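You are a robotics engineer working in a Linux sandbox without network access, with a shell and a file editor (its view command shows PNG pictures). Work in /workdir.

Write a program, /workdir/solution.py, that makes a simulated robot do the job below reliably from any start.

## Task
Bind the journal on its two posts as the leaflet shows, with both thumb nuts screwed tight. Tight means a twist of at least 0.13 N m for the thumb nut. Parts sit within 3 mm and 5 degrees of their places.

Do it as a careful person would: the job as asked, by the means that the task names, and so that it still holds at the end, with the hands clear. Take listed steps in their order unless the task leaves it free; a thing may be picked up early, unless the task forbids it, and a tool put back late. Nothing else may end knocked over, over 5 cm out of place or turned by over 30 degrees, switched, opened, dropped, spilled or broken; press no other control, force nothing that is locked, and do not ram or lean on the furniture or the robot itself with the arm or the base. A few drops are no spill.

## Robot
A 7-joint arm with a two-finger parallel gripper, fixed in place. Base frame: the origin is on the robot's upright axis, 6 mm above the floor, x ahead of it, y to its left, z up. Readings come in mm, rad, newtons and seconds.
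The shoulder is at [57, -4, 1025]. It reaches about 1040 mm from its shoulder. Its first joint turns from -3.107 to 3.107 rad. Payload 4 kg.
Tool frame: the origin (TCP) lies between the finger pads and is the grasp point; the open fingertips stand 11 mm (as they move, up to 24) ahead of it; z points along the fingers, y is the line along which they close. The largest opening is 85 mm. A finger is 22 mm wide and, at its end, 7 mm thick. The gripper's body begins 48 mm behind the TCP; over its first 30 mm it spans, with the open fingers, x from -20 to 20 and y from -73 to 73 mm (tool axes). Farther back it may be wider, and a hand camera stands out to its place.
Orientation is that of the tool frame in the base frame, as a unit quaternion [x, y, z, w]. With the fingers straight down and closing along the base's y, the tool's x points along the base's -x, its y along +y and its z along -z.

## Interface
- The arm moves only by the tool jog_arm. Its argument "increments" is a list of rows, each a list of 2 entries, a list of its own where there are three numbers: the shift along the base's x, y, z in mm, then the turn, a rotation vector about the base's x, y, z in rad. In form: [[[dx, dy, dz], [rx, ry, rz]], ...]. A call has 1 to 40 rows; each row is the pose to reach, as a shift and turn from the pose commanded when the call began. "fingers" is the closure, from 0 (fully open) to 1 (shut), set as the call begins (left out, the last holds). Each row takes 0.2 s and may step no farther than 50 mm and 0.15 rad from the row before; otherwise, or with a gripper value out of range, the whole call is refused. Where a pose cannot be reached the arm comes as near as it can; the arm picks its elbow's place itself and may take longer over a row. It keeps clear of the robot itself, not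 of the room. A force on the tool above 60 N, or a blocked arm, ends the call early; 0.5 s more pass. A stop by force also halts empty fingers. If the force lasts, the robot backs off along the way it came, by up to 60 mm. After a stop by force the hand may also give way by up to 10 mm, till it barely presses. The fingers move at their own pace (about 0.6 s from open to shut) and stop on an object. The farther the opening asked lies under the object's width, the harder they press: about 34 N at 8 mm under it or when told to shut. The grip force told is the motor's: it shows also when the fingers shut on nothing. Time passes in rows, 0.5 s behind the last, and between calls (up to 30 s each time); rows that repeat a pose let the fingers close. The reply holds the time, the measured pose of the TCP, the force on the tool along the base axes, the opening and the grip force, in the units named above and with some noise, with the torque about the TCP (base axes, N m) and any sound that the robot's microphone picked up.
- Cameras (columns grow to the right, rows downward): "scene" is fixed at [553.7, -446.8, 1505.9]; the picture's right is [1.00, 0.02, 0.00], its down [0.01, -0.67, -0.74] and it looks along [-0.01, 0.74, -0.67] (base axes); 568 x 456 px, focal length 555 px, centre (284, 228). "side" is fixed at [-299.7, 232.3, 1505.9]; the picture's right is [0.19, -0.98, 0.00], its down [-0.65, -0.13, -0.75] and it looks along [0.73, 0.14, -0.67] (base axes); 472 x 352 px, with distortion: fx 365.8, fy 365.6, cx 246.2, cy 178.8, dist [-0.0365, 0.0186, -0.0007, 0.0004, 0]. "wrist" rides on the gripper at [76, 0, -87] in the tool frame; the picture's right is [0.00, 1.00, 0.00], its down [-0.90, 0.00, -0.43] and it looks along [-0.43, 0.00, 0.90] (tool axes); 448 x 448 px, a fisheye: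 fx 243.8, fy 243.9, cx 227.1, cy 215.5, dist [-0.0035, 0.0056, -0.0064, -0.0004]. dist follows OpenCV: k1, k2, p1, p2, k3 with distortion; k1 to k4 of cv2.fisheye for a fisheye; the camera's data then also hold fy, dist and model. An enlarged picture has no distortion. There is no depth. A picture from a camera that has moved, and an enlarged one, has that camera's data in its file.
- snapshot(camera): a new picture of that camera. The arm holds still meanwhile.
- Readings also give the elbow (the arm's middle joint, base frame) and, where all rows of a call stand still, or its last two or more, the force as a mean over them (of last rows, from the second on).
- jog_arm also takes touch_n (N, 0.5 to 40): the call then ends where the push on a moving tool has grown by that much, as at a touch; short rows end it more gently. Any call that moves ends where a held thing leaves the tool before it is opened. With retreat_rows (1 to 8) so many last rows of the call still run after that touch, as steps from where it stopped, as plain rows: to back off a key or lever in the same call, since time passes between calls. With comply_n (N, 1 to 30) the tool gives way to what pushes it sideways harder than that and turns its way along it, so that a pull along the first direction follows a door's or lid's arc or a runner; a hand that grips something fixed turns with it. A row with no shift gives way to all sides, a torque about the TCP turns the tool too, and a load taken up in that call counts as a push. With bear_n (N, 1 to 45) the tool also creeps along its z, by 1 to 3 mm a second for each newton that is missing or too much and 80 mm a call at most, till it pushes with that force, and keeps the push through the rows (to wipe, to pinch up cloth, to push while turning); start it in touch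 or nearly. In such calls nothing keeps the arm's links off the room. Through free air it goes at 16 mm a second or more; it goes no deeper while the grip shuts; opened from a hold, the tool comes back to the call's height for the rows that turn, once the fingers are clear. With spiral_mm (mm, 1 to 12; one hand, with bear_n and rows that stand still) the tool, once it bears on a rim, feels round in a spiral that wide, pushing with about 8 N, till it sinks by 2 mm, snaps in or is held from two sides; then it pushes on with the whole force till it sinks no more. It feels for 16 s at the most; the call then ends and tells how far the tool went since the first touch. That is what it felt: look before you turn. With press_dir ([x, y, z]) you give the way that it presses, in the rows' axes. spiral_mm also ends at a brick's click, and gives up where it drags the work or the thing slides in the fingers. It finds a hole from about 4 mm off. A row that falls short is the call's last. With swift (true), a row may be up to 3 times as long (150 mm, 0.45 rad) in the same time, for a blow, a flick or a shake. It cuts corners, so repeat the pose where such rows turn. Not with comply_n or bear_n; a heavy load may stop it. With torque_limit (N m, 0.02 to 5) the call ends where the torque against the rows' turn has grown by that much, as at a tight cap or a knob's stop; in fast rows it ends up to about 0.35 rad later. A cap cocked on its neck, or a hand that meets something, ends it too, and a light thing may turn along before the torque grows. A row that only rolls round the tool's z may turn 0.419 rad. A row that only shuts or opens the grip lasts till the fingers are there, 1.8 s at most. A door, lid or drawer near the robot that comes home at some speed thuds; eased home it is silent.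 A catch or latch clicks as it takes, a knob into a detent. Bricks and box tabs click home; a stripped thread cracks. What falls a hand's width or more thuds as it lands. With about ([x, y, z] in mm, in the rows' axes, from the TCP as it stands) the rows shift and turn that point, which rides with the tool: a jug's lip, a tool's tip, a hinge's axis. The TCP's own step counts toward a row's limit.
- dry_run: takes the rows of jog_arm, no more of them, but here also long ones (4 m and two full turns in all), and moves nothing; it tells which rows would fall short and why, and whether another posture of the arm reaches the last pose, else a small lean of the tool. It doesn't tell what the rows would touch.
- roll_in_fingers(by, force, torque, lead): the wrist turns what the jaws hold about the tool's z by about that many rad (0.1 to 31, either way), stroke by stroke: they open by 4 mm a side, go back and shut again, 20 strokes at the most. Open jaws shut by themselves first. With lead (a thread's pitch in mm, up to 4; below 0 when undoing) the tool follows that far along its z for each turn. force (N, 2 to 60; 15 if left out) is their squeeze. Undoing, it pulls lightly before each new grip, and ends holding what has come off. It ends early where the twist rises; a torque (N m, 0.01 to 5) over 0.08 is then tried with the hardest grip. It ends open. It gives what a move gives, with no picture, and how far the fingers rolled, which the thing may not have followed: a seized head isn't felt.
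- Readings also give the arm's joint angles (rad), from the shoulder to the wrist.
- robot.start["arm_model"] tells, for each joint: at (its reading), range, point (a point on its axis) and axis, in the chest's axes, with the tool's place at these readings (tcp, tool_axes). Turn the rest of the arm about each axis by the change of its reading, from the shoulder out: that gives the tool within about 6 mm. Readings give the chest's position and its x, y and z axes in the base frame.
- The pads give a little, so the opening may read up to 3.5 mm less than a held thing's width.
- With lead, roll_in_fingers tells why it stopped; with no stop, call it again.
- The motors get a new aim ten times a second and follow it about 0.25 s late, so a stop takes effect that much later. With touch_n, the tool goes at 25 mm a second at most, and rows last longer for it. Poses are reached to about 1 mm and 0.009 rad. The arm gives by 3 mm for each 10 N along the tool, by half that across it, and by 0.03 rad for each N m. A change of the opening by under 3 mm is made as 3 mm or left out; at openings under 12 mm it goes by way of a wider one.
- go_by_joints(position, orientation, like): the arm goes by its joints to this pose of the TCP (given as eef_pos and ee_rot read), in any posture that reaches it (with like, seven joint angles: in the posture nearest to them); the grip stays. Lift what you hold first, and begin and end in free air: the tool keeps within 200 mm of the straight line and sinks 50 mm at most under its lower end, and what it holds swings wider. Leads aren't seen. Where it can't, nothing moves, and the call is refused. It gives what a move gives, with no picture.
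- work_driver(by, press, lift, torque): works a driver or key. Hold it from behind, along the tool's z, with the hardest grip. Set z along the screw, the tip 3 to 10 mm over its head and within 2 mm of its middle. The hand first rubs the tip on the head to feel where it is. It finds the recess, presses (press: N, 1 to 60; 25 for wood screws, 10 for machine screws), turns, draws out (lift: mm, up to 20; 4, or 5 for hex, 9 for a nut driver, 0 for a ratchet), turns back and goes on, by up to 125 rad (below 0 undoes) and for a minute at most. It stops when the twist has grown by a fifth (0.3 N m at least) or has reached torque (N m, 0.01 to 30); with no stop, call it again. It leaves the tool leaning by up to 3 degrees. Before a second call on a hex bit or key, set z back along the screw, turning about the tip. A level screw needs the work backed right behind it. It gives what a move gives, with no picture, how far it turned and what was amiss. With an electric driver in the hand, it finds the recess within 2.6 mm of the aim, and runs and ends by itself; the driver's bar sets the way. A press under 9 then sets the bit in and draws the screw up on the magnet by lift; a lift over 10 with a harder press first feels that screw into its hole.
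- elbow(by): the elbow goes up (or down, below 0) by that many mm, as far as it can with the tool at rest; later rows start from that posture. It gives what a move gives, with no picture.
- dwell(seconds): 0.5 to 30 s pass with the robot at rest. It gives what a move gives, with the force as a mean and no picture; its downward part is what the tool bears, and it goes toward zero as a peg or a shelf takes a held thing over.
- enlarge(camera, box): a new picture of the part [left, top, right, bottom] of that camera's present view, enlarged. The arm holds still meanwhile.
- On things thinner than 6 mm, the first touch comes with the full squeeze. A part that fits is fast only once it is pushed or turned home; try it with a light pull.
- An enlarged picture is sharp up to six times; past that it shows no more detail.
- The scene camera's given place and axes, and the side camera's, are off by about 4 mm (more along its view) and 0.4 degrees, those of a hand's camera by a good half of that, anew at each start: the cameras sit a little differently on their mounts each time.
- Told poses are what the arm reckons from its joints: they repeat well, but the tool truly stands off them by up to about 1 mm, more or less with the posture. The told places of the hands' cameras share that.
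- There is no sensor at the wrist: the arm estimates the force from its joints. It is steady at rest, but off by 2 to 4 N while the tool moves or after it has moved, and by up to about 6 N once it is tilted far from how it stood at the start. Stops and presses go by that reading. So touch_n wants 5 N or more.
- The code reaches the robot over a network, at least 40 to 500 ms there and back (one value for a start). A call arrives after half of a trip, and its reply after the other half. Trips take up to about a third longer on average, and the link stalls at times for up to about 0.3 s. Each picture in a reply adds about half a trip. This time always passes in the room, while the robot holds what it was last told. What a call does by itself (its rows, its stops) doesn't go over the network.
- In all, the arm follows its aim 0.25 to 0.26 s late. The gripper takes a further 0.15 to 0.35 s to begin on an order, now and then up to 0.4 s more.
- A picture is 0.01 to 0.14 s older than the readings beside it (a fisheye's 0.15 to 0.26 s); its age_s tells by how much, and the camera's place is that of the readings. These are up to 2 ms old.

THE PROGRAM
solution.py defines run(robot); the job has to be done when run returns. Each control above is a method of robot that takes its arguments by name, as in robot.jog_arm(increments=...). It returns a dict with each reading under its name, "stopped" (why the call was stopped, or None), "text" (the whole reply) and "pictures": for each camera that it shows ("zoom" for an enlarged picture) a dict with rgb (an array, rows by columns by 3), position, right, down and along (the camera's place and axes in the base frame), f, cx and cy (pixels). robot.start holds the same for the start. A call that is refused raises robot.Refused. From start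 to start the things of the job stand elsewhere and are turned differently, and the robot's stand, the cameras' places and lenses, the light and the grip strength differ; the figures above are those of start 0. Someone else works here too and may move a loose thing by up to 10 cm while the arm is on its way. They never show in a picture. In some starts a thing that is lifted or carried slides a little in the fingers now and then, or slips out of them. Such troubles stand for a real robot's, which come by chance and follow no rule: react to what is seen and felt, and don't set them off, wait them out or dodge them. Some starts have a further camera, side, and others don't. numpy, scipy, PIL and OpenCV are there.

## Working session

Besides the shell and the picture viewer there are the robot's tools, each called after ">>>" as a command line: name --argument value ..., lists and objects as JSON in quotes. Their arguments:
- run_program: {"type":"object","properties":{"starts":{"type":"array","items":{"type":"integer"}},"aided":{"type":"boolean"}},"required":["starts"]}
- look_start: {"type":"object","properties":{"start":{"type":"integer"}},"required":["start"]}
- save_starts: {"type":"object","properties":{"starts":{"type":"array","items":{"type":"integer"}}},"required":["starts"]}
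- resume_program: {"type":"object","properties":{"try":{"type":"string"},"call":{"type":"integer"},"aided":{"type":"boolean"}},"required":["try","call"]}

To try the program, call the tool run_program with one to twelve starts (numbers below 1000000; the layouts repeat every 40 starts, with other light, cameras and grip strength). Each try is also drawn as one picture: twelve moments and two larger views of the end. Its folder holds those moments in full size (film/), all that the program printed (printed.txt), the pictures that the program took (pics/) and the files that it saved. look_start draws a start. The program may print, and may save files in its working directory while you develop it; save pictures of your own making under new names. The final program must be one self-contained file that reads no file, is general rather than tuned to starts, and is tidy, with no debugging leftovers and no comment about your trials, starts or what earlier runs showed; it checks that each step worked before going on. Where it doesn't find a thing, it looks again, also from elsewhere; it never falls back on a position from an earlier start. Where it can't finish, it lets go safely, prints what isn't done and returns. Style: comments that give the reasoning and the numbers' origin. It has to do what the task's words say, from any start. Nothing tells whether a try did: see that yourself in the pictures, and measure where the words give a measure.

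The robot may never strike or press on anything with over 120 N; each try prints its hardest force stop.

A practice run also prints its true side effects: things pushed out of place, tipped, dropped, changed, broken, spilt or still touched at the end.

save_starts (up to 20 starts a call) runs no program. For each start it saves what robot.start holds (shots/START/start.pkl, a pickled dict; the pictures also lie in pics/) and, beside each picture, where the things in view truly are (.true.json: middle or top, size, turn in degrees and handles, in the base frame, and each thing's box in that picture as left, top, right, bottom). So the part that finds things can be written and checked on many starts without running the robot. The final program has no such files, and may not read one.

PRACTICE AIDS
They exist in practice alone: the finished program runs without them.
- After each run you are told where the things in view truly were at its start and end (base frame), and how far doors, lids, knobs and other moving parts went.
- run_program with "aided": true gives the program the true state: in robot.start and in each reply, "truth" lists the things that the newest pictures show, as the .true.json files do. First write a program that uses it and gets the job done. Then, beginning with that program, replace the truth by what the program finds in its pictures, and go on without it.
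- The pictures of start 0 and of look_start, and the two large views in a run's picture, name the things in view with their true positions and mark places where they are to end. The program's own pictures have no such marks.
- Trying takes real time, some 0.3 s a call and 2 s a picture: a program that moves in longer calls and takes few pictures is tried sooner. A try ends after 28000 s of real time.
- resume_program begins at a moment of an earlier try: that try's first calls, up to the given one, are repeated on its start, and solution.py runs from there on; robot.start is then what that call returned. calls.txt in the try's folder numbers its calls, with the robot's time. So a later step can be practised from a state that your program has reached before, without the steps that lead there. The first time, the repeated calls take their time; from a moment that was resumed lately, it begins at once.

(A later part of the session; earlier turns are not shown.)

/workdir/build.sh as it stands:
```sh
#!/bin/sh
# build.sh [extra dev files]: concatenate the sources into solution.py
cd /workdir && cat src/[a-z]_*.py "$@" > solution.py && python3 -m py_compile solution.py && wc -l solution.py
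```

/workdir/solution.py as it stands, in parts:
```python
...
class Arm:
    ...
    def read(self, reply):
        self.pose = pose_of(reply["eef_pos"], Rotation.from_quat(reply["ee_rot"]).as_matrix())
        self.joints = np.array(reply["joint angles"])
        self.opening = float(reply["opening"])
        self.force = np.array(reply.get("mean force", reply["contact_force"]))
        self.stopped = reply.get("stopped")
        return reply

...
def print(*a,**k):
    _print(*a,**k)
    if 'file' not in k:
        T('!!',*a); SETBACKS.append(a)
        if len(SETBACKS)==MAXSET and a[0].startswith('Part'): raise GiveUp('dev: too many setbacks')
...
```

>>> run_program --starts '[161,162,165,167,170,172]'

```text
start 161: the program ran to its end; ended at 1515 s after 881 calls; force stops 0; side effects: none; picture: runs/037_start161/film.png
truly, at the start (base frame, mm): teal journal page middle [771.0, 243.0, 752.0], turned -54.0 degrees; spacer bead middle [315.0, 400.0, 755.0], turned -162.0 degrees; spacer bead middle [219.0, 410.0, 737.0], turned 16.0 degrees; brown journal page middle [102.0, 597.0, 756.0], turned -23.0 degrees; spacer bead middle [460.0, 332.0, 755.0], turned -41.0 degrees; spacer bead middle [453.0, 231.0, 755.0], turned 20.0 degrees; yellow journal page middle [354.0, 629.0, 756.0], turned -42.0 degrees; spacer bead middle [699.0, 404.0, 755.0], turned 107.0 degrees; spacer bead middle [546.0, 325.0, 755.0], turned 127.0 degrees; pink journal page middle [624.0, 150.0, 756.0], turned 136.0 degrees; spacer bead middle [524.0, 409.0, 755.0], turned 136.0 degrees; spacer bead middle [274.0, 390.0, 755.0], turned -38.0 degrees; blue journal page middle [260.0, 719.0, 756.0], turned -43.0 degrees; spacer bead middle [423.0, 307.0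, 755.0], turned 103.0 degrees; spacer bead middle [517.0, 366.0, 755.0], turned -134.0 degrees; front cover middle [248.0, 518.0, 756.0], turned -46.0 degrees
truly, at the end (base frame, mm): teal journal page middle [424.0, 457.0, 759.0], turned -42.0 degrees; spacer bead middle [427.0, 512.0, 761.0], turned -164.0 degrees; spacer bead middle [428.0, 513.0, 799.0], turned -2.0 degrees; brown journal page middle [425.0, 458.0, 772.0], turned -43.0 degrees; spacer bead middle [370.0, 451.0, 773.0], turned -26.0 degrees; spacer bead middle [370.0, 451.0, 812.0], turned 55.0 degrees; yellow journal page middle [425.0, 458.0, 785.0], turned -43.0 degrees; spacer bead middle [428.0, 513.0, 812.0], turned 125.0 degrees; spacer bead middle [370.0, 452.0, 799.0], turned 141.0 degrees; pink journal page middle [425.0, 458.0, 798.0], turned -43.0 degrees; spacer bead middle [370.0, 451.0, 761.0], turned 143.0 degrees; spacer bead middle [428.0, 513.0, 786.0], turned -37.0 degrees; blue journal page middle [425.0, 458.0, 811.0], turned -43.0 degrees; spacer bead middle [370.0, 452.0, 786.0], turned 118.0 degrees; spacer bead middle [427.0, 513.0, 773.0], turned -118.0 degrees; front cover middle [424.0, 458.0, 823.0], turned -44.0 degrees
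Part 17: dev drop.
Part 17: dev drop.
Part 17: a move ended early (stopped in row 16: the held thing left the tool; the commanded pose is now the measured one).
Part 18: dev drop.
Part 18: dev drop.
The journal is bound and both nuts are tight.
recheck 0.035 2 the twist at the wrist rose to the torque asked for
recheck 0.035 2 the twist at the wrist rose to the torque asked for

start 162: the program ran to its end; ended at 1627 s after 887 calls; force stops 0; side effects: none; picture: runs/037_start162/film.png
truly, at the start (base frame, mm): teal journal page middle [745.0, 156.0, 762.0], turned 130.0 degrees; spacer bead middle [439.0, 124.0, 761.0], turned -59.0 degrees; spacer bead middle [645.0, 256.0, 761.0], turned 132.0 degrees; brown journal page middle [132.0, 523.0, 762.0], turned -50.0 degrees; spacer bead middle [378.0, 144.0, 761.0], turned 52.0 degrees; spacer bead middle [403.0, 210.0, 761.0], turned -174.0 degrees; yellow journal page middle [334.0, 529.0, 762.0], turned -46.0 degrees; spacer bead middle [466.0, 175.0, 761.0], turned 99.0 degrees; spacer bead middle [293.0, 293.0, 761.0], turned -7.0 degrees; pink journal page middle [598.0, 73.0, 762.0], turned 83.0 degrees; spacer bead middle [486.0, 296.0, 761.0], turned 132.0 degrees; spacer bead middle [441.0, 256.0, 761.0], turned -99.0 degrees; blue journal page middle [247.0, 626.0, 762.0], turned -47.0 degrees; spacer bead middle [545.0, 190.0, 761.0], turned 121.0 degrees; spacer bead middle [538.0, 343.0, 761.0], turned 132.0 degrees; front cover middle [194.0, 388.0, 762.0], turned 68.0 degrees
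truly, at the end (base frame, mm): teal journal page middle [390.0, 350.0, 765.0], turned -49.0 degrees; spacer bead middle [335.0, 350.0, 819.0], turned -28.0 degrees; spacer bead middle [399.0, 404.0, 819.0], turned 160.0 degrees; brown journal page middle [390.0, 351.0, 778.0], turned -49.0 degrees; spacer bead middle [334.0, 350.0, 806.0], turned 82.0 degrees; spacer bead middle [398.0, 404.0, 780.0], turned -168.0 degrees; yellow journal page middle [390.0, 350.0, 791.0], turned -50.0 degrees; spacer bead middle [399.0, 404.0, 793.0], turned 123.0 degrees; spacer bead middle [335.0, 350.0, 780.0], turned -6.0 degrees; pink journal page middle [390.0, 350.0, 804.0], turned -50.0 degrees; spacer bead middle [399.0, 404.0, 767.0], turned 140.0 degrees; spacer bead middle [335.0, 350.0, 767.0], turned -84.0 degrees; blue journal page middle [390.0, 350.0, 817.0], turned -50.0 degrees; spacer bead middle [398.0, 404.0, 806.0], turned 150.0 degrees; spacer bead middle [335.0, 350.0, 793.0], turned 144.0 degrees; front cover middle [389.0, 350.0, 830.0], turned -50.0 degrees
Part 17: dev drop.
Part 17: dev drop.
Part 18: dev drop.
Part 18: dev drop.
The journal is bound and both nuts are tight.
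recheck 0.035 2 the twist at the wrist rose to the torque asked for
recheck 0.035 2 the twist at the wrist rose to the torque asked for

start 165: the program ran to its end; ended at 1225 s after 724 calls; force stops 0; side effects: none; picture: runs/037_start165/film.png
truly, at the start (base frame, mm): teal journal page middle [732.0, 190.0, 763.0], turned 36.0 degrees; spacer bead middle [385.0, 238.0, 761.0], turned 176.0 degrees; spacer bead middle [506.0, 124.0, 761.0], turned -144.0 degrees; brown journal page middle [157.0, 580.0, 763.0], turned -51.0 degrees; spacer bead middle [437.0, 149.0, 761.0], turned 45.0 degrees; spacer bead middle [420.0, 187.0, 761.0], turned -96.0 degrees; yellow journal page middle [404.0, 542.0, 763.0], turned -47.0 degrees; spacer bead middle [291.0, 325.0, 761.0], turned 91.0 degrees; spacer bead middle [549.0, 154.0, 761.0], turned -75.0 degrees; pink journal page middle [616.0, 65.0, 763.0], turned 133.0 degrees; spacer bead middle [534.0, 288.0, 761.0], turned -20.0 degrees; spacer bead middle [572.0, 233.0, 761.0], turned 61.0 degrees; blue journal page middle [318.0, 639.0, 763.0], turned -48.0 degrees; spacer bead middle [546.0, 199.0, 761.0], turned -11.0 degrees; spacer bead middle [607.0, 354.0, 761.0], turned 131.0 degrees; front cover middle [259.0, 470.0, 762.0], turned -115.0 degrees
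truly, at the end (base frame, mm): teal journal page middle [459.0, 364.0, 766.0], turned -48.0 degrees; spacer bead middle [466.0, 419.0, 767.0], turned -166.0 degrees; spacer bead middle [466.0, 419.0, 819.0], turned -110.0 degrees; brown journal page middle [459.0, 365.0, 779.0], turned -48.0 degrees; spacer bead middle [466.0, 419.0, 806.0], turned 73.0 degrees; spacer bead middle [466.0, 419.0, 793.0], turned -78.0 degrees; yellow journal page middle [459.0, 365.0, 791.0], turned -47.0 degrees; spacer bead middle [466.0, 419.0, 780.0], turned 76.0 degrees; spacer bead middle [404.0, 363.0, 819.0], turned -46.0 degrees; pink journal page middle [459.0, 364.0, 804.0], turned -48.0 degrees; spacer bead middle [404.0, 362.0, 767.0], turned 0.0 degrees; spacer bead middle [404.0, 363.0, 793.0], turned 75.0 degrees; blue journal page middle [459.0, 365.0, 817.0], turned -48.0 degrees; spacer bead middle [404.0, 362.0, 806.0], turned 23.0 degrees; spacer bead middle [404.0, 363.0, 780.0], turned 149.0 degrees; front cover middle [459.0, 365.0, 830.0], turned -48.0 degrees
Part 16: a move ended early (stopped in row 3: the held thing left the tool; the commanded pose is now the measured one).
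Part 17: dev drop.
Part 18: dev drop.
Part 18: dev drop.
Part 18: a move ended early (stopped in row 5: the held thing left the tool; the commanded pose is now the measured one).
The journal is bound and both nuts are tight.
recheck 0.035 2 the twist at the wrist rose to the torque asked for
recheck 0.035 2 the twist at the wrist rose to the torque asked for

start 167: the program ran to its end; ended at 1481 s after 850 calls; force stops 0; side effects: none; picture: runs/037_start167/film.png
truly, at the start (base frame, mm): teal journal page middle [811.0, 75.0, 758.0], turned 59.0 degrees; spacer bead middle [500.0, 70.0, 757.0], turned -116.0 degrees; spacer bead middle [476.0, 160.0, 757.0], turned 141.0 degrees; brown journal page middle [219.0, 445.0, 758.0], turned -114.0 degrees; spacer bead middle [462.0, 86.0, 757.0], turned 98.0 degrees; spacer bead middle [641.0, 51.0, 757.0], turned 154.0 degrees; yellow journal page middle [455.0, 432.0, 758.0], turned -44.0 degrees; spacer bead middle [434.0, 139.0, 757.0], turned 63.0 degrees; spacer bead middle [528.0, 32.0, 757.0], turned -161.0 degrees; pink journal page middle [721.0, -100.0, 755.0], turned -169.0 degrees; spacer bead middle [616.0, 205.0, 757.0], turned 134.0 degrees; spacer bead middle [733.0, 145.0, 757.0], turned 110.0 degrees; blue journal page middle [365.0, 525.0, 758.0], turned -45.0 degrees; spacer bead middle [653.0, 92.0, 757.0], turned -112.0 degrees; spacer bead middle [667.0, 253.0, 757.0], turned 134.0 degrees; front cover middle [339.0, 299.0, 758.0], turned 94.0 degrees
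truly, at the end (base frame, mm): teal journal page middle [518.0, 256.0, 761.0], turned -47.0 degrees; spacer bead middle [525.0, 310.0, 789.0], turned -86.0 degrees; spacer bead middle [464.0, 254.0, 763.0], turned 144.0 degrees; brown journal page middle [518.0, 256.0, 774.0], turned -47.0 degrees; spacer bead middle [463.0, 255.0, 789.0], turned 110.0 degrees; spacer bead middle [463.0, 254.0, 814.0], turned -178.0 degrees; yellow journal page middle [518.0, 256.0, 787.0], turned -48.0 degrees; spacer bead middle [463.0, 254.0, 776.0], turned 73.0 degrees; spacer bead middle [525.0, 310.0, 801.0], turned -132.0 degrees; pink journal page middle [518.0, 256.0, 800.0], turned -48.0 degrees; spacer bead middle [525.0, 310.0, 763.0], turned 154.0 degrees; spacer bead middle [526.0, 311.0, 814.0], turned 122.0 degrees; blue journal page middle [518.0, 256.0, 813.0], turned -48.0 degrees; spacer bead middle [463.0, 254.0, 801.0], turned -84.0 degrees; spacer bead middle [525.0, 310.0, 776.0], turned 147.0 degrees; front cover middle [518.0, 256.0, 825.0], turned -48.0 degrees
Part 13: the blue page isn't in the fingers as planned.
Part 17: dev drop.
Part 17: dev drop.
Part 18: dev drop.
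Part 18: dev drop.
The journal is bound and both nuts are tight.
recheck 0.035 2 the twist at the wrist rose to the torque asked for
recheck 0.384 2 the twist at the wrist rose to the torque asked for

start 170: the program ran to its end; ended at 1431 s after 842 calls; force stops 0; side effects: none; picture: runs/037_start170/film.png
truly, at the start (base frame, mm): teal journal page middle [850.0, 138.0, 768.0], turned -40.0 degrees; spacer bead middle [527.0, 144.0, 766.0], turned 99.0 degrees; spacer bead middle [789.0, 196.0, 766.0], turned 61.0 degrees; brown journal page middle [237.0, 436.0, 768.0], turned -138.0 degrees; spacer bead middle [469.0, 157.0, 748.0], turned 128.0 degrees; spacer bead middle [606.0, 154.0, 766.0], turned 151.0 degrees; yellow journal page middle [501.0, 476.0, 768.0], turned -44.0 degrees; spacer bead middle [496.0, 120.0, 748.0], turned 103.0 degrees; spacer bead middle [683.0, 129.0, 766.0], turned 134.0 degrees; pink journal page middle [707.0, 8.0, 768.0], turned 99.0 degrees; spacer bead middle [663.0, 250.0, 766.0], turned 134.0 degrees; spacer bead middle [698.0, 214.0, 766.0], turned 134.0 degrees; blue journal page middle [411.0, 569.0, 768.0], turned -45.0 degrees; spacer bead middle [718.0, 155.0, 766.0], turned -131.0 degrees; spacer bead middle [714.0, 298.0, 766.0], turned 134.0 degrees; front cover middle [421.0, 351.0, 767.0], turned -142.0 degrees
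truly, at the end (base frame, mm): teal journal page middle [565.0, 299.0, 771.0], turned -46.0 degrees; spacer bead middle [510.0, 297.0, 798.0], turned 121.0 degrees; spacer bead middle [571.0, 354.0, 824.0], turned 89.0 degrees; brown journal page middle [565.0, 300.0, 784.0], turned -46.0 degrees; spacer bead middle [571.0, 355.0, 798.0], turned 140.0 degrees; spacer bead middle [510.0, 296.0, 785.0], turned 164.0 degrees; yellow journal page middle [565.0, 300.0, 797.0], turned -46.0 degrees; spacer bead middle [510.0, 296.0, 811.0], turned 117.0 degrees; spacer bead middle [571.0, 354.0, 811.0], turned 166.0 degrees; pink journal page middle [565.0, 300.0, 810.0], turned -46.0 degrees; spacer bead middle [511.0, 296.0, 772.0], turned 153.0 degrees; spacer bead middle [571.0, 354.0, 785.0], turned 149.0 degrees; blue journal page middle [565.0, 300.0, 822.0], turned -47.0 degrees; spacer bead middle [510.0, 297.0, 824.0], turned -119.0 degrees; spacer bead middle [571.0, 354.0, 772.0], turned 135.0 degrees; front cover middle [564.0, 299.0, 835.0], turned -47.0 degrees
Part 17: dev drop.
Part 17: dev drop.
Part 18: dev drop.
Part 18: dev drop.
The journal is bound and both nuts are tight.
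recheck 0.017 2 the twist at the wrist rose to the torque asked for
recheck 0.035 2 the twist at the wrist rose to the torque asked for

start 172: the program ran to its end; ended at 1862 s after 975 calls; force stops 0; side effects: none; picture: runs/037_start172/film.png
truly, at the start (base frame, mm): teal journal page middle [821.0, 222.0, 753.0], turned -113.0 degrees; spacer bead middle [700.0, 317.0, 754.0], turned 152.0 degrees; spacer bead middle [532.0, 340.0, 754.0], turned 130.0 degrees; brown journal page middle [145.0, 665.0, 753.0], turned 29.0 degrees; spacer bead middle [574.0, 193.0, 754.0], turned -88.0 degrees; spacer bead middle [611.0, 216.0, 754.0], turned 175.0 degrees; yellow journal page middle [411.0, 609.0, 756.0], turned -44.0 degrees; spacer bead middle [586.0, 313.0, 754.0], turned -16.0 degrees; spacer bead middle [435.0, 304.0, 754.0], turned -177.0 degrees; pink journal page middle [680.0, 97.0, 754.0], turned -42.0 degrees; spacer bead middle [570.0, 380.0, 754.0], turned 134.0 degrees; spacer bead middle [520.0, 174.0, 754.0], turned 62.0 degrees; blue journal page middle [321.0, 703.0, 756.0], turned -45.0 degrees; spacer bead middle [761.0, 373.0, 736.0], turned -141.0 degrees; spacer bead middle [620.0, 429.0, 754.0], turned 134.0 degrees; front cover middle [321.0, 378.0, 755.0], turned -130.0 degrees
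truly, at the end (base frame, mm): teal journal page middle [474.0, 432.0, 759.0], turned -46.0 degrees; spacer bead middle [479.0, 487.0, 786.0], turned 166.0 degrees; spacer bead middle [419.0, 429.0, 760.0], turned 159.0 degrees; brown journal page middle [473.0, 432.0, 772.0], turned -46.0 degrees; spacer bead middle [479.0, 487.0, 799.0], turned -55.0 degrees; spacer bead middle [419.0, 429.0, 799.0], turned -154.0 degrees; yellow journal page middle [473.0, 432.0, 785.0], turned -46.0 degrees; spacer bead middle [419.0, 429.0, 786.0], turned -2.0 degrees; spacer bead middle [419.0, 429.0, 773.0], turned -163.0 degrees; pink journal page middle [473.0, 433.0, 797.0], turned -46.0 degrees; spacer bead middle [480.0, 487.0, 760.0], turned 154.0 degrees; spacer bead middle [418.0, 429.0, 812.0], turned 93.0 degrees; blue journal page middle [473.0, 432.0, 810.0], turned -47.0 degrees; spacer bead middle [479.0, 487.0, 773.0], turned 147.0 degrees; front cover middle [473.0, 432.0, 823.0], turned -47.0 degrees; thumb nut middle [419.0, 429.0, 825.0], turned -108.0 degrees
Part 9: a move ended early (stopped in row 6: the held thing left the tool; the commanded pose is now the measured one).
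Part 17: dev drop.
Part 17: dev drop.
Part 18: dev drop.
Part 18: dev drop.
The journal is bound and both nuts are tight.
recheck 0.017 2 the twist at the wrist rose to the torque asked for
recheck 0.035 2 the twist at the wrist rose to the torque asked for
```

```bash
cd /workdir; for s in 161 162 165 167 170 172; do echo == $s; grep -h "^search_journal\|^survey.* True\|^wall" runs/037_start$s/trace.txt | cut -c1-100; done
```

```text
== 161
search_journal[c528 v262 39.7s] nut [-37.1 -50.2  81.7] y-90 t39.4 e44
search_journal[c616 v320 39.2s] nut [-23.7 -34.3  81.8] y-155 t89.8 e47
search_journal[c756 v407 34.0s] nut [-36.   33.9  82.1] y-90 t44.7 e38
wall 6440 s
== 162
search_journal[c525 v261 37.3s] nut [-39.4 -44.5  81.8] y-120 t40.2 e43
search_journal[c596 v301 12.5s] nut [-11.2 -31.8  76. ] y0 t0.1 e53
search_journal[c727 v375 29.3s] nut [-34.3  35.6  82.7] y-59 t54.9 e48
search_journal[c822 v436 32.4s] nut [-31.2  36.   82.3] y-30 t47.3 e45
wall 7019 s
== 165
search_journal[c633 v302 36.7s] nut [-39.6  49.1  82.1] y120 t44.3 e43
wall 5542 s
== 167
search_journal[c515 v256 37.7s] nut [-28.7 -51.9  81.7] y-86 t89.9 e48
search_journal[c705 v366 32.7s] nut [-38.2  49.1  82. ] y120 t43.0 e43
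search_journal[c797 v425 34.9s] nut [-27.5  38.   82.1] y-30 t44.1 e43
wall 7067 s
== 170
search_journal[c566 v280 38.5s] nut [-45.1 -43.2  77.6] y-180 t8.9 e37
search_journal[c781 v391 32.0s] nut [-35.5  50.4  82.1] y90 t44.0 e48
wall 7184 s
== 172
search_journal[c644 v336 39.2s] nut [-27.9 -39.7  81.6] y1 t38.4 e43
search_journal[c734 v393 41.1s] nut [-23.8 -48.5  81.8] y-26 t89.7 e46
search_journal[c881 v473 36.7s] nut [-33.   47.7  81.9] y60 t42.1 e46
wall 7357 s
```

```bash
cd /workdir; cat src/a_head.py src/e_arm.py src/f_plan.py
```

```text
"""Bind the chunky journal on its two posts and screw both thumb nuts tight.

The leaflet's steps: teal, brown, yellow, pink and blue page, each followed by a spacer bead on
either post, then the front cover and the two nuts.

Everything is found with the wrist camera, by fitting the parts' edges to enlarged pictures. Each
part is looked at just before it is gripped, measured again in the fingers together with the post
tips, lowered with a force guard and checked where it lies. A part that can't be gripped square (too
far away, or lying on its side) is first set down upright on a free spot.

Units are mm, rad and N. A pose is a 4 x 4 matrix. The board frame has its origin on the board's top
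in the middle of the jig, x from the posts to the pages' free edge, y towards the leaflet.
"""
import itertools
from contextlib import suppress
from dataclasses import dataclass
from functools import lru_cache

import cv2
import numpy as np
from scipy.optimize import least_squares
from scipy.spatial.transform import Rotation

DEG = np.pi / 180
X, Y, Z = np.eye(3)


class Setback(Exception):
    """A step didn't work, but the job can go on after a new look."""


class GiveUp(Exception):
    """The job can't be finished."""


# ---------------------------------------------------------------------------------------- geometry

def pose_of(position=(0, 0, 0), rotation=np.eye(3)):
    pose = np.eye(4)
    pose[:3, :3], pose[:3, 3] = rotation, position
    return pose


def turn(vector):
    return Rotation.from_rotvec(vector).as_matrix()


def turn_vector(rotation):
    return Rotation.from_matrix(rotation).as_rotvec()


def inverse(pose):
    return pose_of(-pose[:3, :3].T @ pose[:3, 3], pose[:3, :3].T)


def apply(pose, points):
    return np.asarray(points) @ pose[:3, :3].T + pose[:3, 3]


def shifted(pose, by):
    """The pose moved along the axes that it is given in."""
    return pose_of(by) @ pose


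def nudged(pose, step):
    """The pose moved along (step[:3]) and turned about (step[3:]) its own axes."""
    return pose @ pose_of(step[:3], turn(step[3:]))


def unit(vectors):
    vectors = np.asarray(vectors, float)
    return vectors / np.maximum(np.linalg.norm(vectors, axis=-1, keepdims=True), 1e-12)


def wrap(angle):
    return (angle + np.pi) % (2 * np.pi) - np.pi


def angle_between(a, b):
    return float(np.arccos(np.clip(unit(a) @ unit(b), -1, 1)))


def swing(a, b):
    """The smallest turn, as a vector, that takes direction a to direction b."""
    return unit(np.cross(a, b)) * angle_between(a, b)


def heading(rotation):
    return float(np.arctan2(rotation[1, 0], rotation[0, 0]))


def level(pose):
    """The pose with its z axis set upright."""
    return pose_of(pose[:3, 3], turn(swing(pose[:3, 2], Z)) @ pose[:3, :3])


def fingers_down(yaw=0.0, lean=(0, 0, 0)):
    """Tool axes with the fingers down, turned about the vertical and then leant by a turn vector."""
    return turn(lean) @ turn(Z * yaw) @ np.diag([-1.0, 1.0, -1.0])


def yaw_and_lean(rotation):
    """The inverse of fingers_down."""
    lean = swing(-Z, rotation[:, 2])
    return heading(turn(-lean) @ rotation @ np.diag([-1.0, 1.0, -1.0])), lean


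def rectangle(x0, x1, y0, y1):
    return np.array([[x0, y0], [x1, y0], [x1, y1], [x0, y1]], float)


def polygon(radius, corners, centre=(0, 0), phase=0.0):
    angles = phase + np.arange(corners) * 2 * np.pi / corners
    return np.c_[np.cos(angles), np.sin(angles)] * radius + centre


def at_height(outline, z):
    return np.c_[outline, np.full(len(outline), float(z))]


def inside(outline, points, margin=0.0):
    """Which points lie, seen from above, in a convex anticlockwise outline grown by the margin."""
    along = unit(np.roll(outline, -1, 0) - outline)
    offsets = np.asarray(points)[..., None, :2] - outline
    return (along[:, 1] * offsets[..., 0] - along[:, 0] * offsets[..., 1]).max(-1) <= margin


def sight_crossings(points, eye):
    """Where the lines from the eye to the points cross the plane z = 0."""
    return points + (eye - points) * (points[..., 2:] / (points[..., 2:] - eye[2]))


def grid_points(*axes):
    return np.stack(np.meshgrid(*axes), -1).reshape(-1, len(axes))


# ----------------------------------------------------------------------------------------- the arm

class Arm:
    """Moves, grip and pictures, in absolute poses."""

    def __init__(self, robot):
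        self.robot = robot
        self.correction = np.eye(4)  # from the camera's told pose to its true one
        self.fisheye = robot.start["pictures"]["wrist"]
        model = robot.start["arm_model"]
        points = np.array(model["point"])
        self.shoulder = np.array([*points[0, :2], points[1, 2]]) + robot.start["chest position"]
        self.upper_arm = np.linalg.norm(points[3] - points[1])
        self.forearm = np.linalg.norm(points[5] - points[3])
        self.hand = np.linalg.norm(model["tcp"] - points[5])
        self.read(robot.start)
        self.aim = self.pose.copy()

    def read(self, reply):
        self.pose = pose_of(reply["eef_pos"], Rotation.from_quat(reply["ee_rot"]).as_matrix())
        self.joints = np.array(reply["joint angles"])
        self.opening = float(reply["opening"])
        self.force = np.array(reply.get("mean force", reply["contact_force"]))
        self.stopped = reply.get("stopped")
        return reply

    def outwards(self, point):
        return unit((point - self.shoulder) * [1, 1, 0])

    def posture(self, pose):
        """Joint angles for a tool pose with the elbow straight up; None if that is out of reach or
        near a joint's end or a singularity."""
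        wrist = pose[:3, 3] - self.hand * pose[:3, 2] - self.shoulder
        span, a, b = np.linalg.norm(wrist), self.upper_arm, self.forearm
        bend = np.arccos(np.clip((span ** 2 - a * a - b * b) / (2 * a * b), -1, 1))
        swivel = np.arctan2(wrist[1], wrist[0])
        lift = np.arccos(wrist[2] / span) - np.arctan2(b * np.sin(bend), a + b * np.cos(bend))
        rest = (turn(Z * swivel) @ turn(Y * (lift + bend))).T @ pose[:3, :3]
        twist, nod = -np.arctan2(rest[1, 2], rest[0, 2]), np.arccos(np.clip(rest[2, 2], -1, 1))
        if not (0.3 < bend < 2.45 and 0.3 < nod < 1.95 and abs(twist) < 1.5):
            return None
        return np.array([swivel, lift, 0, bend, twist, nod, wrap(np.pi - np.arctan2(rest[2, 1], -rest[2, 0]))])

    def strain(self, pose, since=None):
        """A cost for choosing between poses: roll to get there, and nearness to the joints' ends."""
        joints, before = self.posture(pose), None if since is None else self.posture(since)
        if joints is None:
            return np.inf
        return (1.5 * abs(joints[6] - (self.joints if before is None else before)[6]) + 150 * max(0, abs(joints[6]) - 2.85)
                + 25 * max(0, 0.55 - joints[3]) + 40 * max(0, joints[3] - 2.3) + 3 * abs(joints[4]))

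    def way_to(self, goal):
        """The tool's pose on the straight way to the goal, as a function of the share done. The tool
        rolls in the direction that keeps the last joint, which can't go all round, off its ends."""
        start = self.aim
        (yaw, lean), (end_yaw, end_lean) = yaw_and_lean(start[:3, :3]), yaw_and_lean(goal[:3, :3])
        roll = wrap(end_yaw - yaw)
        joints = self.posture(goal)
        if joints is not None:
            # With the fingers down, the last joint's angle is the yaw less the first joint's.
            ends_at = self.joints[6] + roll - swing(self.outwards(start[:3, 3]), self.outwards(goal[:3, 3]))[2]
            roll += 2 * np.pi * round((joints[6] - ends_at) / (2 * np.pi))
        return lambda share: pose_of(start[:3, 3] + share * (goal[:3, 3] - start[:3, 3]),
                                     fingers_down(yaw + share * roll, lean + share * (end_lean - lean)))

    def jog(self, poses, **options):
        """One call through these poses. Rows count from the pose last commanded, which the arm
        rounds to 0.8 mm and 0.009 rad; so that aim is kept, and only held to within half such a
        step of the readings."""
        rows = [[(pose[:3, 3] - self.aim[:3, 3]).tolist(),
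                 turn_vector(pose[:3, :3] @ self.aim[:3, :3].T).tolist()] for pose in poses]
        reply = self.read(self.robot.jog_arm(increments=rows, **options))
        off = poses[-1][:3, 3] - self.pose[:3, 3]
        off_turn = turn_vector(poses[-1][:3, :3] @ self.pose[:3, :3].T)
        short = np.linalg.norm(off) > 5 or np.linalg.norm(off_turn) > 0.03
        if reply["stopped"] or short:
            self.aim = self.pose.copy()
            return False
        self.aim = pose_of(self.pose[:3, 3] + np.clip(off, -0.55, 0.55),
                           turn(np.clip(off_turn, -0.007, 0.007)) @ self.pose[:3, :3])
        return True

    def follow(self, poses, pace, **options):
        """Go along densely given poses at pace mm (or 0.12 rad) a row. False if the arm stopped."""
        poses = [self.aim, *poses]
        lengths = [max(np.linalg.norm(b[:3, 3] - a[:3, 3]) / pace,
                       np.linalg.norm(turn_vector(b[:3, :3] @ a[:3, :3].T)) / 0.12, 1e-6)
                   for a, b in zip(poses, poses[1:])]
        done = np.r_[0, np.cumsum(lengths)]
        rows = []
        for mark in np.linspace(0, done[-1], int(np.ceil(done[-1])) + 1)[1:]:
            i = min(np.searchsorted(done, mark) - 1, len(lengths) - 1)
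            a, b, share = poses[i], poses[i + 1], (mark - done[i]) / lengths[i]
            rows.append(pose_of(a[:3, 3] + share * (b[:3, 3] - a[:3, 3]),
                                turn(share * turn_vector(b[:3, :3] @ a[:3, :3].T)) @ a[:3, :3]))
        rows.append(rows[-1])  # lets the arm settle before a picture
        # 24 rows turn by less than half a turn, where a rotation vector would flip.
        return all(self.jog(rows[i:i + 24], **options) for i in range(0, len(rows), 24))

    def move(self, goal, pace=30, **options):
        return self.follow([goal], pace, **options)

    def roll(self, by, torque):
        """Screw on what is between the fingers. Returns whether the twist rose to the torque."""
        self.read(self.robot.roll_in_fingers(by=by, lead=PITCH if by > 0 else -PITCH, torque=torque))
        self.aim = self.pose.copy()
        return "torque asked" in (self.stopped or "")

    def set_opening(self, opening):
        closure = float(np.clip(1 - opening / STROKE, 0, 1))
        self.jog([self.aim] * 3, fingers=closure)

    def open_to(self, opening):
        if abs(self.opening - opening) > 3:  # the gripper leaves out smaller changes
            self.set_opening(opening)

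    def by_joints(self, goal):
        """Go to a pose in free air and end with the elbow straight up. False if that can't be done."""
        joints = self.posture(goal)
        if joints is not None:
            with suppress(self.robot.Refused):
                self.read(self.robot.go_by_joints(position=goal[:3, 3].tolist(), like=joints.tolist(),
                                                  orientation=Rotation.from_matrix(goal[:3, :3]).as_quat().tolist()))
                self.aim = self.pose.copy() if self.stopped else goal
                return not self.stopped
        return False

    def raise_elbow(self):
        """Jogging lets the elbow drift sideways, which uses up the wrist's range."""
        joints = self.posture(self.aim)
        if joints is not None and np.abs(joints - self.joints)[:3].max() > 0.3:
            self.by_joints(self.aim)

    def unfold(self):
        """Lean the upper arm forward to 0.3 rad, at about 400 mm of reach for each rad: from upright,
        a jog to the side swings it the wrong way round."""
        joints = self.posture(self.aim)
        if joints is not None and joints[1] < 0.2:
            self.by_joints(shifted(self.aim, turn(Z * joints[0]) @ X * 400 * (0.3 - joints[1])))

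    def picture(self, points):
        """An enlargement that takes in these points, as far as they are in the camera's field."""
        local = apply(inverse(self.pose @ CAMERA_MOUNT @ self.correction), points)
        off_axis = np.arctan2(np.hypot(local[:, 0], local[:, 1]), local[:, 2])
        lens = self.fisheye
        pixels = unit(local[:, :2]) * lens["f"] * off_axis[:, None] + [lens["cx"], lens["cy"]]
        size = np.array(lens["rgb"].shape[1::-1])
        low, high = np.clip(pixels.min(0), 0, size), np.clip(pixels.max(0), 0, size)
        half = np.maximum((high - low) / 2, size / 14)  # past six times it gets no sharper
        middle = np.clip((low + high) / 2, half, size - half)
        box = [int(round(value)) for value in (*(middle - half), *(middle + half))]
        reply = self.robot.enlarge(camera="wrist", box=box)
        return View(reply["pictures"]["zoom"], self.correction, self.opening)

    def picture_round(self, point, radius):
        return self.picture(point + at_height(polygon(radius, 12), 0))



# ---------------------------------------------------------------------------------------- planning

@lru_cache(None)
def hand_points(opening):
    """Points on the faces of the hand that can meet something below it, denser on the fingers."""
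    points = []
    for index, (low, high) in enumerate(hand_boxes(opening)):
        spacing = 2.5 if index < 4 else 5 if high[2] > -90 else 10
        xs, ys, zs = (np.linspace(a, b, int(np.ceil((b - a) / spacing)) + 1) for a, b in zip(low, high))
        points += [grid_points(xs, ys, zs[-1:]), grid_points(xs[[0, -1]], ys, zs[::-2])]
    return np.concatenate(points)


@lru_cache(None)
def body_points(kind):
    """Points on a part's underside or rims."""
    if isinstance(kind, Page):
        return grid_points(np.linspace(*SHEET[:2, 0], 20), np.linspace(*SHEET[1:3, 1], 27), [-SHEET_THICKNESS])
    return np.concatenate([at_height(polygon(kind.radius, 24), side * RING_HEIGHT / 2) for side in (-1, 1)])


class Terrain:
    """The heights of all that the hand could hit, on a 1 mm grid in the board frame. A pose that is
    clear of it can also be reached from straight above."""
    ORIGIN, SIZE = np.array([-620, -380]), np.array([1240, 860])

    def __init__(self, board, leaflet, tips, things, margin, post_margins):
        self.to_board = inverse(board)
        self.heights = np.full(self.SIZE[::-1], TABLE_Z, np.float32)
        self.add(at_height(BOARD, 0), margin / 2)
        self.add(at_height(SHEET, SHEET_THICKNESS), 0)  # the back cover, and the jig's rails round it
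        for a, b in zip(range(4), (1, 2, 3, 0)):
            self.add(at_height(np.array([JIG[a], JIG[b], SHEET[b], SHEET[a]]), JIG_HEIGHT), margin)
        self.add(leaflet - Y * (margin + 4), margin + 4)  # it is found to about 4 mm
        for tip, post_margin in zip(apply(self.to_board, tips), post_margins):
            self.add(at_height(polygon(POST_RADIUS, 8, tip[:2]), POST_HEIGHT), post_margin)
        for thing in things:
            self.add_thing(thing, margin)

    def add(self, corners, margin):
        """Raise the ground to a flat top with these corners, grown by the margin."""
        hull = cv2.convexHull(np.float32(corners[:, :2]))[:, 0]
        low = np.clip(hull.min(0) - margin - self.ORIGIN, 0, self.SIZE).astype(int)
        high = np.clip(hull.max(0) + margin - self.ORIGIN + 2, 0, self.SIZE).astype(int)
        grid = np.dstack(np.meshgrid(np.arange(low[0], high[0]), np.arange(low[1], high[1]))) + self.ORIGIN
        plane = np.linalg.lstsq(at_height(corners[:, :2], 1), corners[:, 2], rcond=None)[0]
        top = np.where(inside(hull, grid, margin), grid @ plane[:2] + plane[2], -np.inf)
        window = self.heights[low[1]:high[1], low[0]:high[0]]
        np.maximum(window, top, out=window, casting="unsafe")

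    def add_thing(self, thing, margin, ornament=True):
        pose = self.to_board @ thing.pose
        if isinstance(thing.kind, Ring):
            rims = apply(pose, body_points(thing.kind))
            self.add(at_height(rims[:, :2], rims[:, 2].max()), margin)
            return
        self.add(apply(pose, at_height(SHEET, 0)), margin)
        if ornament:
            self.add(apply(pose, at_height(thing.kind.ornament, thing.kind.height)), margin + 2)

    def under(self, local):
        cells = np.clip(np.rint(local[:, :2] - self.ORIGIN), 0, self.SIZE - 1).astype(int)
        return self.heights[cells[:, 1], cells[:, 0]]

    def clearance(self, pose, points):
        """How far the points, given in the pose's frame, are above the ground at the least."""
        local = apply(self.to_board @ pose, points)
        return float((local[:, 2] - self.under(local)).min())

    def hand_clearance(self, tool, width):
        """The same for the hand, all the way from open to shut on a thing of this width."""
        return min(self.clearance(tool, hand_points(round(opening))) for opening in (width - 1, width + PLAY))


PLAY = 12.0      # the fingers open by this much more than a thing's width
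GAP = 1.5        # the fingertips stay this far over a floor: poses are true to about 1 mm
LOOK = 65.0      # the close look is taken from this far above the grasp
LEEWAY = 3.0     # mm and degrees by which a load may sit otherwise than planned
HOVER = 4.0      # a part's underside waits this far over the post tips


def grips(thing):
    """The ways in which the pads can take a thing: closing direction, width, and the middle and the
    direction of the 10 mm line along which they touch it."""
    axis = thing.pose[:3, 2] * (1 if thing.pose[2, 2] >= 0 else -1)
    if isinstance(thing.kind, Page):
        middle = apply(thing.pose, [ORNAMENT_X, 0, thing.kind.height / 2])
        for angle in thing.kind.grips:
            across = turn(Z * angle * DEG) @ X
            closing = thing.pose[:3, :3] @ across
            if abs(closing[2]) < 0.55:  # else the lower finger would come down on the ornament
                yield closing, np.ptp(thing.kind.ornament @ across[:2]), middle, axis
        return
    # Level across its diameter, starting along the board's edge where a tilted ring leans on it.
    across = unit(np.cross(Z, axis)) if axis[2] < 0.995 else unit(np.cross(axis, thing.pose[:3, 1]))
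    for angle in _ANY_WAY:
        closing = turn(axis * angle * DEG) @ across
        if abs(closing[2]) < 0.2:
            yield closing, 2 * thing.kind.radius, thing.pose[:3, 3], axis
    if axis[2] < 0.2:
        yield axis, RING_HEIGHT, thing.pose[:3, 3], Z  # by its faces, only to fetch it into the open


def grasp_options(thing):
    """Tool axes round each grip, with the line of touch at some place across the pad. Yields a cost
    for how far that is from square and central, and the rest as for grips."""
    for closing, width, middle, line in grips(thing):
        down = unit(closing * closing[2] - Z)
        square = float(swing(down, -line) @ closing)
        leans = [lean for lean in np.arange(-42, 43, 7) * DEG if abs(lean - square) > 3 * DEG]
        for lean in leans + [square] * (abs(square) < 45 * DEG):
            along = turn(closing * lean) @ down
            cost = 12 * min(abs(lean - square), 0.7) + 6 * abs(lean)
            for way, offset in itertools.product((closing, -closing), (0, 3, -3, 5.5, -5.5, 8, -8, 10, -10)):
                axes = np.array([np.cross(way, along), way, along]).T
                yield cost + 0.4 * abs(offset), axes, offset, width, middle, line


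def pad_overlap(tool, width, middle, line):
    """How many mm of the line of touch lie well within the pad."""
    x, _, z = apply(inverse(tool), middle + np.outer(np.linspace(-4.5, 4.5, 10), line)).T
    return float(np.clip(np.minimum(PAD_HALF_WIDTH - np.abs(x), fingertip_z(width) - z) / 3, 0, 1).sum())


def facing_hand(kind, held):
    """A pose in the tool frame, turned over for a ring whose z points away from the hand."""
    return nudged(held, [0, 0, 0, np.pi, 0, 0]) if isinstance(kind, Ring) and held[2, 2] > 0 else held


def tries_round(true_tries, radius):
    """Sideways shifts for repeated tries: none at first, then all round, in case the measurement is biased."""
    return np.r_[np.zeros((true_tries, 3)), at_height(polygon(radius, 4), 0)]


def release_attitude(kind, held, width):
    """How to set a thing down on a flat floor so that it ends flat: a cost and the tool's axes.

    A ring falls flat from a tilt of under 60 degrees (its diameter against its height), so the tool
    needn't lean all the way, which the camera wouldn't allow. A ring held by its faces stays on its side.
    """
    if isinstance(kind, Page):
        return 0.0, held[:3, :3].T
    if abs(held[1, 2]) > 0.7:
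        return 60.0, fingers_down()
    options = [(np.inf, fingers_down())]
    for lean in np.arange(-60, 61, 5) * DEG:
        axes = fingers_down(0, Y * lean)
        tilt = np.arccos(min(1.0, abs((axes @ held[:3, 2])[2])))
        drop = (apply(held, body_points(kind)) @ axes[2]).min() - (hand_points(round(width)) @ axes[2]).min() + GAP
        if tilt < 51 * DEG and drop < 7:
            options.append((12 * tilt ** 2 + max(drop, 0) + 4 * abs(lean), axes))
    return min(options, key=lambda option: option[0])
```

```bash
cd /workdir; ./build.sh; python3 - <<'E'
import ast,re,collections
s=open('solution.py').read(); t=ast.parse(s)
words=collections.Counter(re.findall(r'[A-Za-z_]\w*',s))
for n in ast.walk(t):
    if isinstance(n,(ast.FunctionDef,ast.ClassDef)) and words[n.name]<2: print('unused def',n.name)
loads={n.id for n in ast.walk(t) if isinstance(n,ast.Name) and isinstance(n.ctx,ast.Load)}
print('unused names',{n.id for n in ast.walk(t) if isinstance(n,ast.Name) and isinstance(n.ctx,ast.Store)}-loads)
al={n.attr for n in ast.walk(t) if isinstance(n,ast.Attribute) and isinstance(n.ctx,ast.Load)}
print('unused attrs',{n.attr for n in ast.walk(t) if isinstance(n,ast.Attribute) and isinstance(n.ctx,ast.Store)}-al)
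for f in ast.walk(t):
    if isinstance(f,ast.FunctionDef):
        l={n.id for n in ast.walk(f) if isinstance(n,ast.Name) and isinstance(n.ctx,ast.Load)}
        st={n.id for n in ast.walk(f) if isinstance(n,ast.Name) and isinstance(n.ctx,ast.Store)}|{a.arg for a in f.args.args}
        u={x for x in st-l if not x.startswith('_')}
        if u: print(f.name,u)
print([(i+1,len(l)) for i,l in enumerate(s.split('\n')) if len(l)>120])
E
grep -n -i "trial\|start [0-9]\|earlier\|debug\|truth\|open(\|pickle\|print(" solution.py; grep -n "force" solution.py
```

```text
1885 solution.py
unused names {'direct', '_', 'SIZE', 'ORIGIN', 'evidence', 'name'}
unused attrs {'force'}
[(541, 122), (671, 122), (804, 123), (1267, 122), (1686, 121)]
542:    pose = max((slide_model(view, model, guess, 35, blur=3) for guess in guesses), key=lambda trial: trial[0])[1]
637:    trials = sorted((slide_model(view, page_model(page), pose_of(place - rotation @ top, rotation), reach, blur=2.0)
639:                    key=lambda trial: -trial[0])
640:    return max((fit_page(view, page, pose, (6, 4, 2.5, 1.5, 1)) for _, pose in trials[:40 if floors else 8]),
734:        trials = []
739:                trials.append((agreement, ring, floor, pose, 0 < tilt < 90 * DEG))
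741:        for _, ring, floor, pose, leaning in sorted(trials, key=lambda trial: -trial[0])[:6]:
1193:                print(f"Looking for the jig: {setback}.")
1858:                print(f"Part {len(self.bound) + 1}: {setback}.")
1881:        print("The journal is bound and both nuts are tight.")
1884:        print(f"Stopped, as {reason}. Not done: {missing}.")
8:tips, lowered with a force guard and checked where it lies. A part that can't be gripped square (too
778:        self.force = np.array(reply.get("mean force", reply["contact_force"]))
1073:TOUCH = 8.0           # N; the force estimate wanders by up to 4 N while the tool moves
1689:        """Lower the load over the tips. A miss swivels it in the fingers before much force is felt,
```

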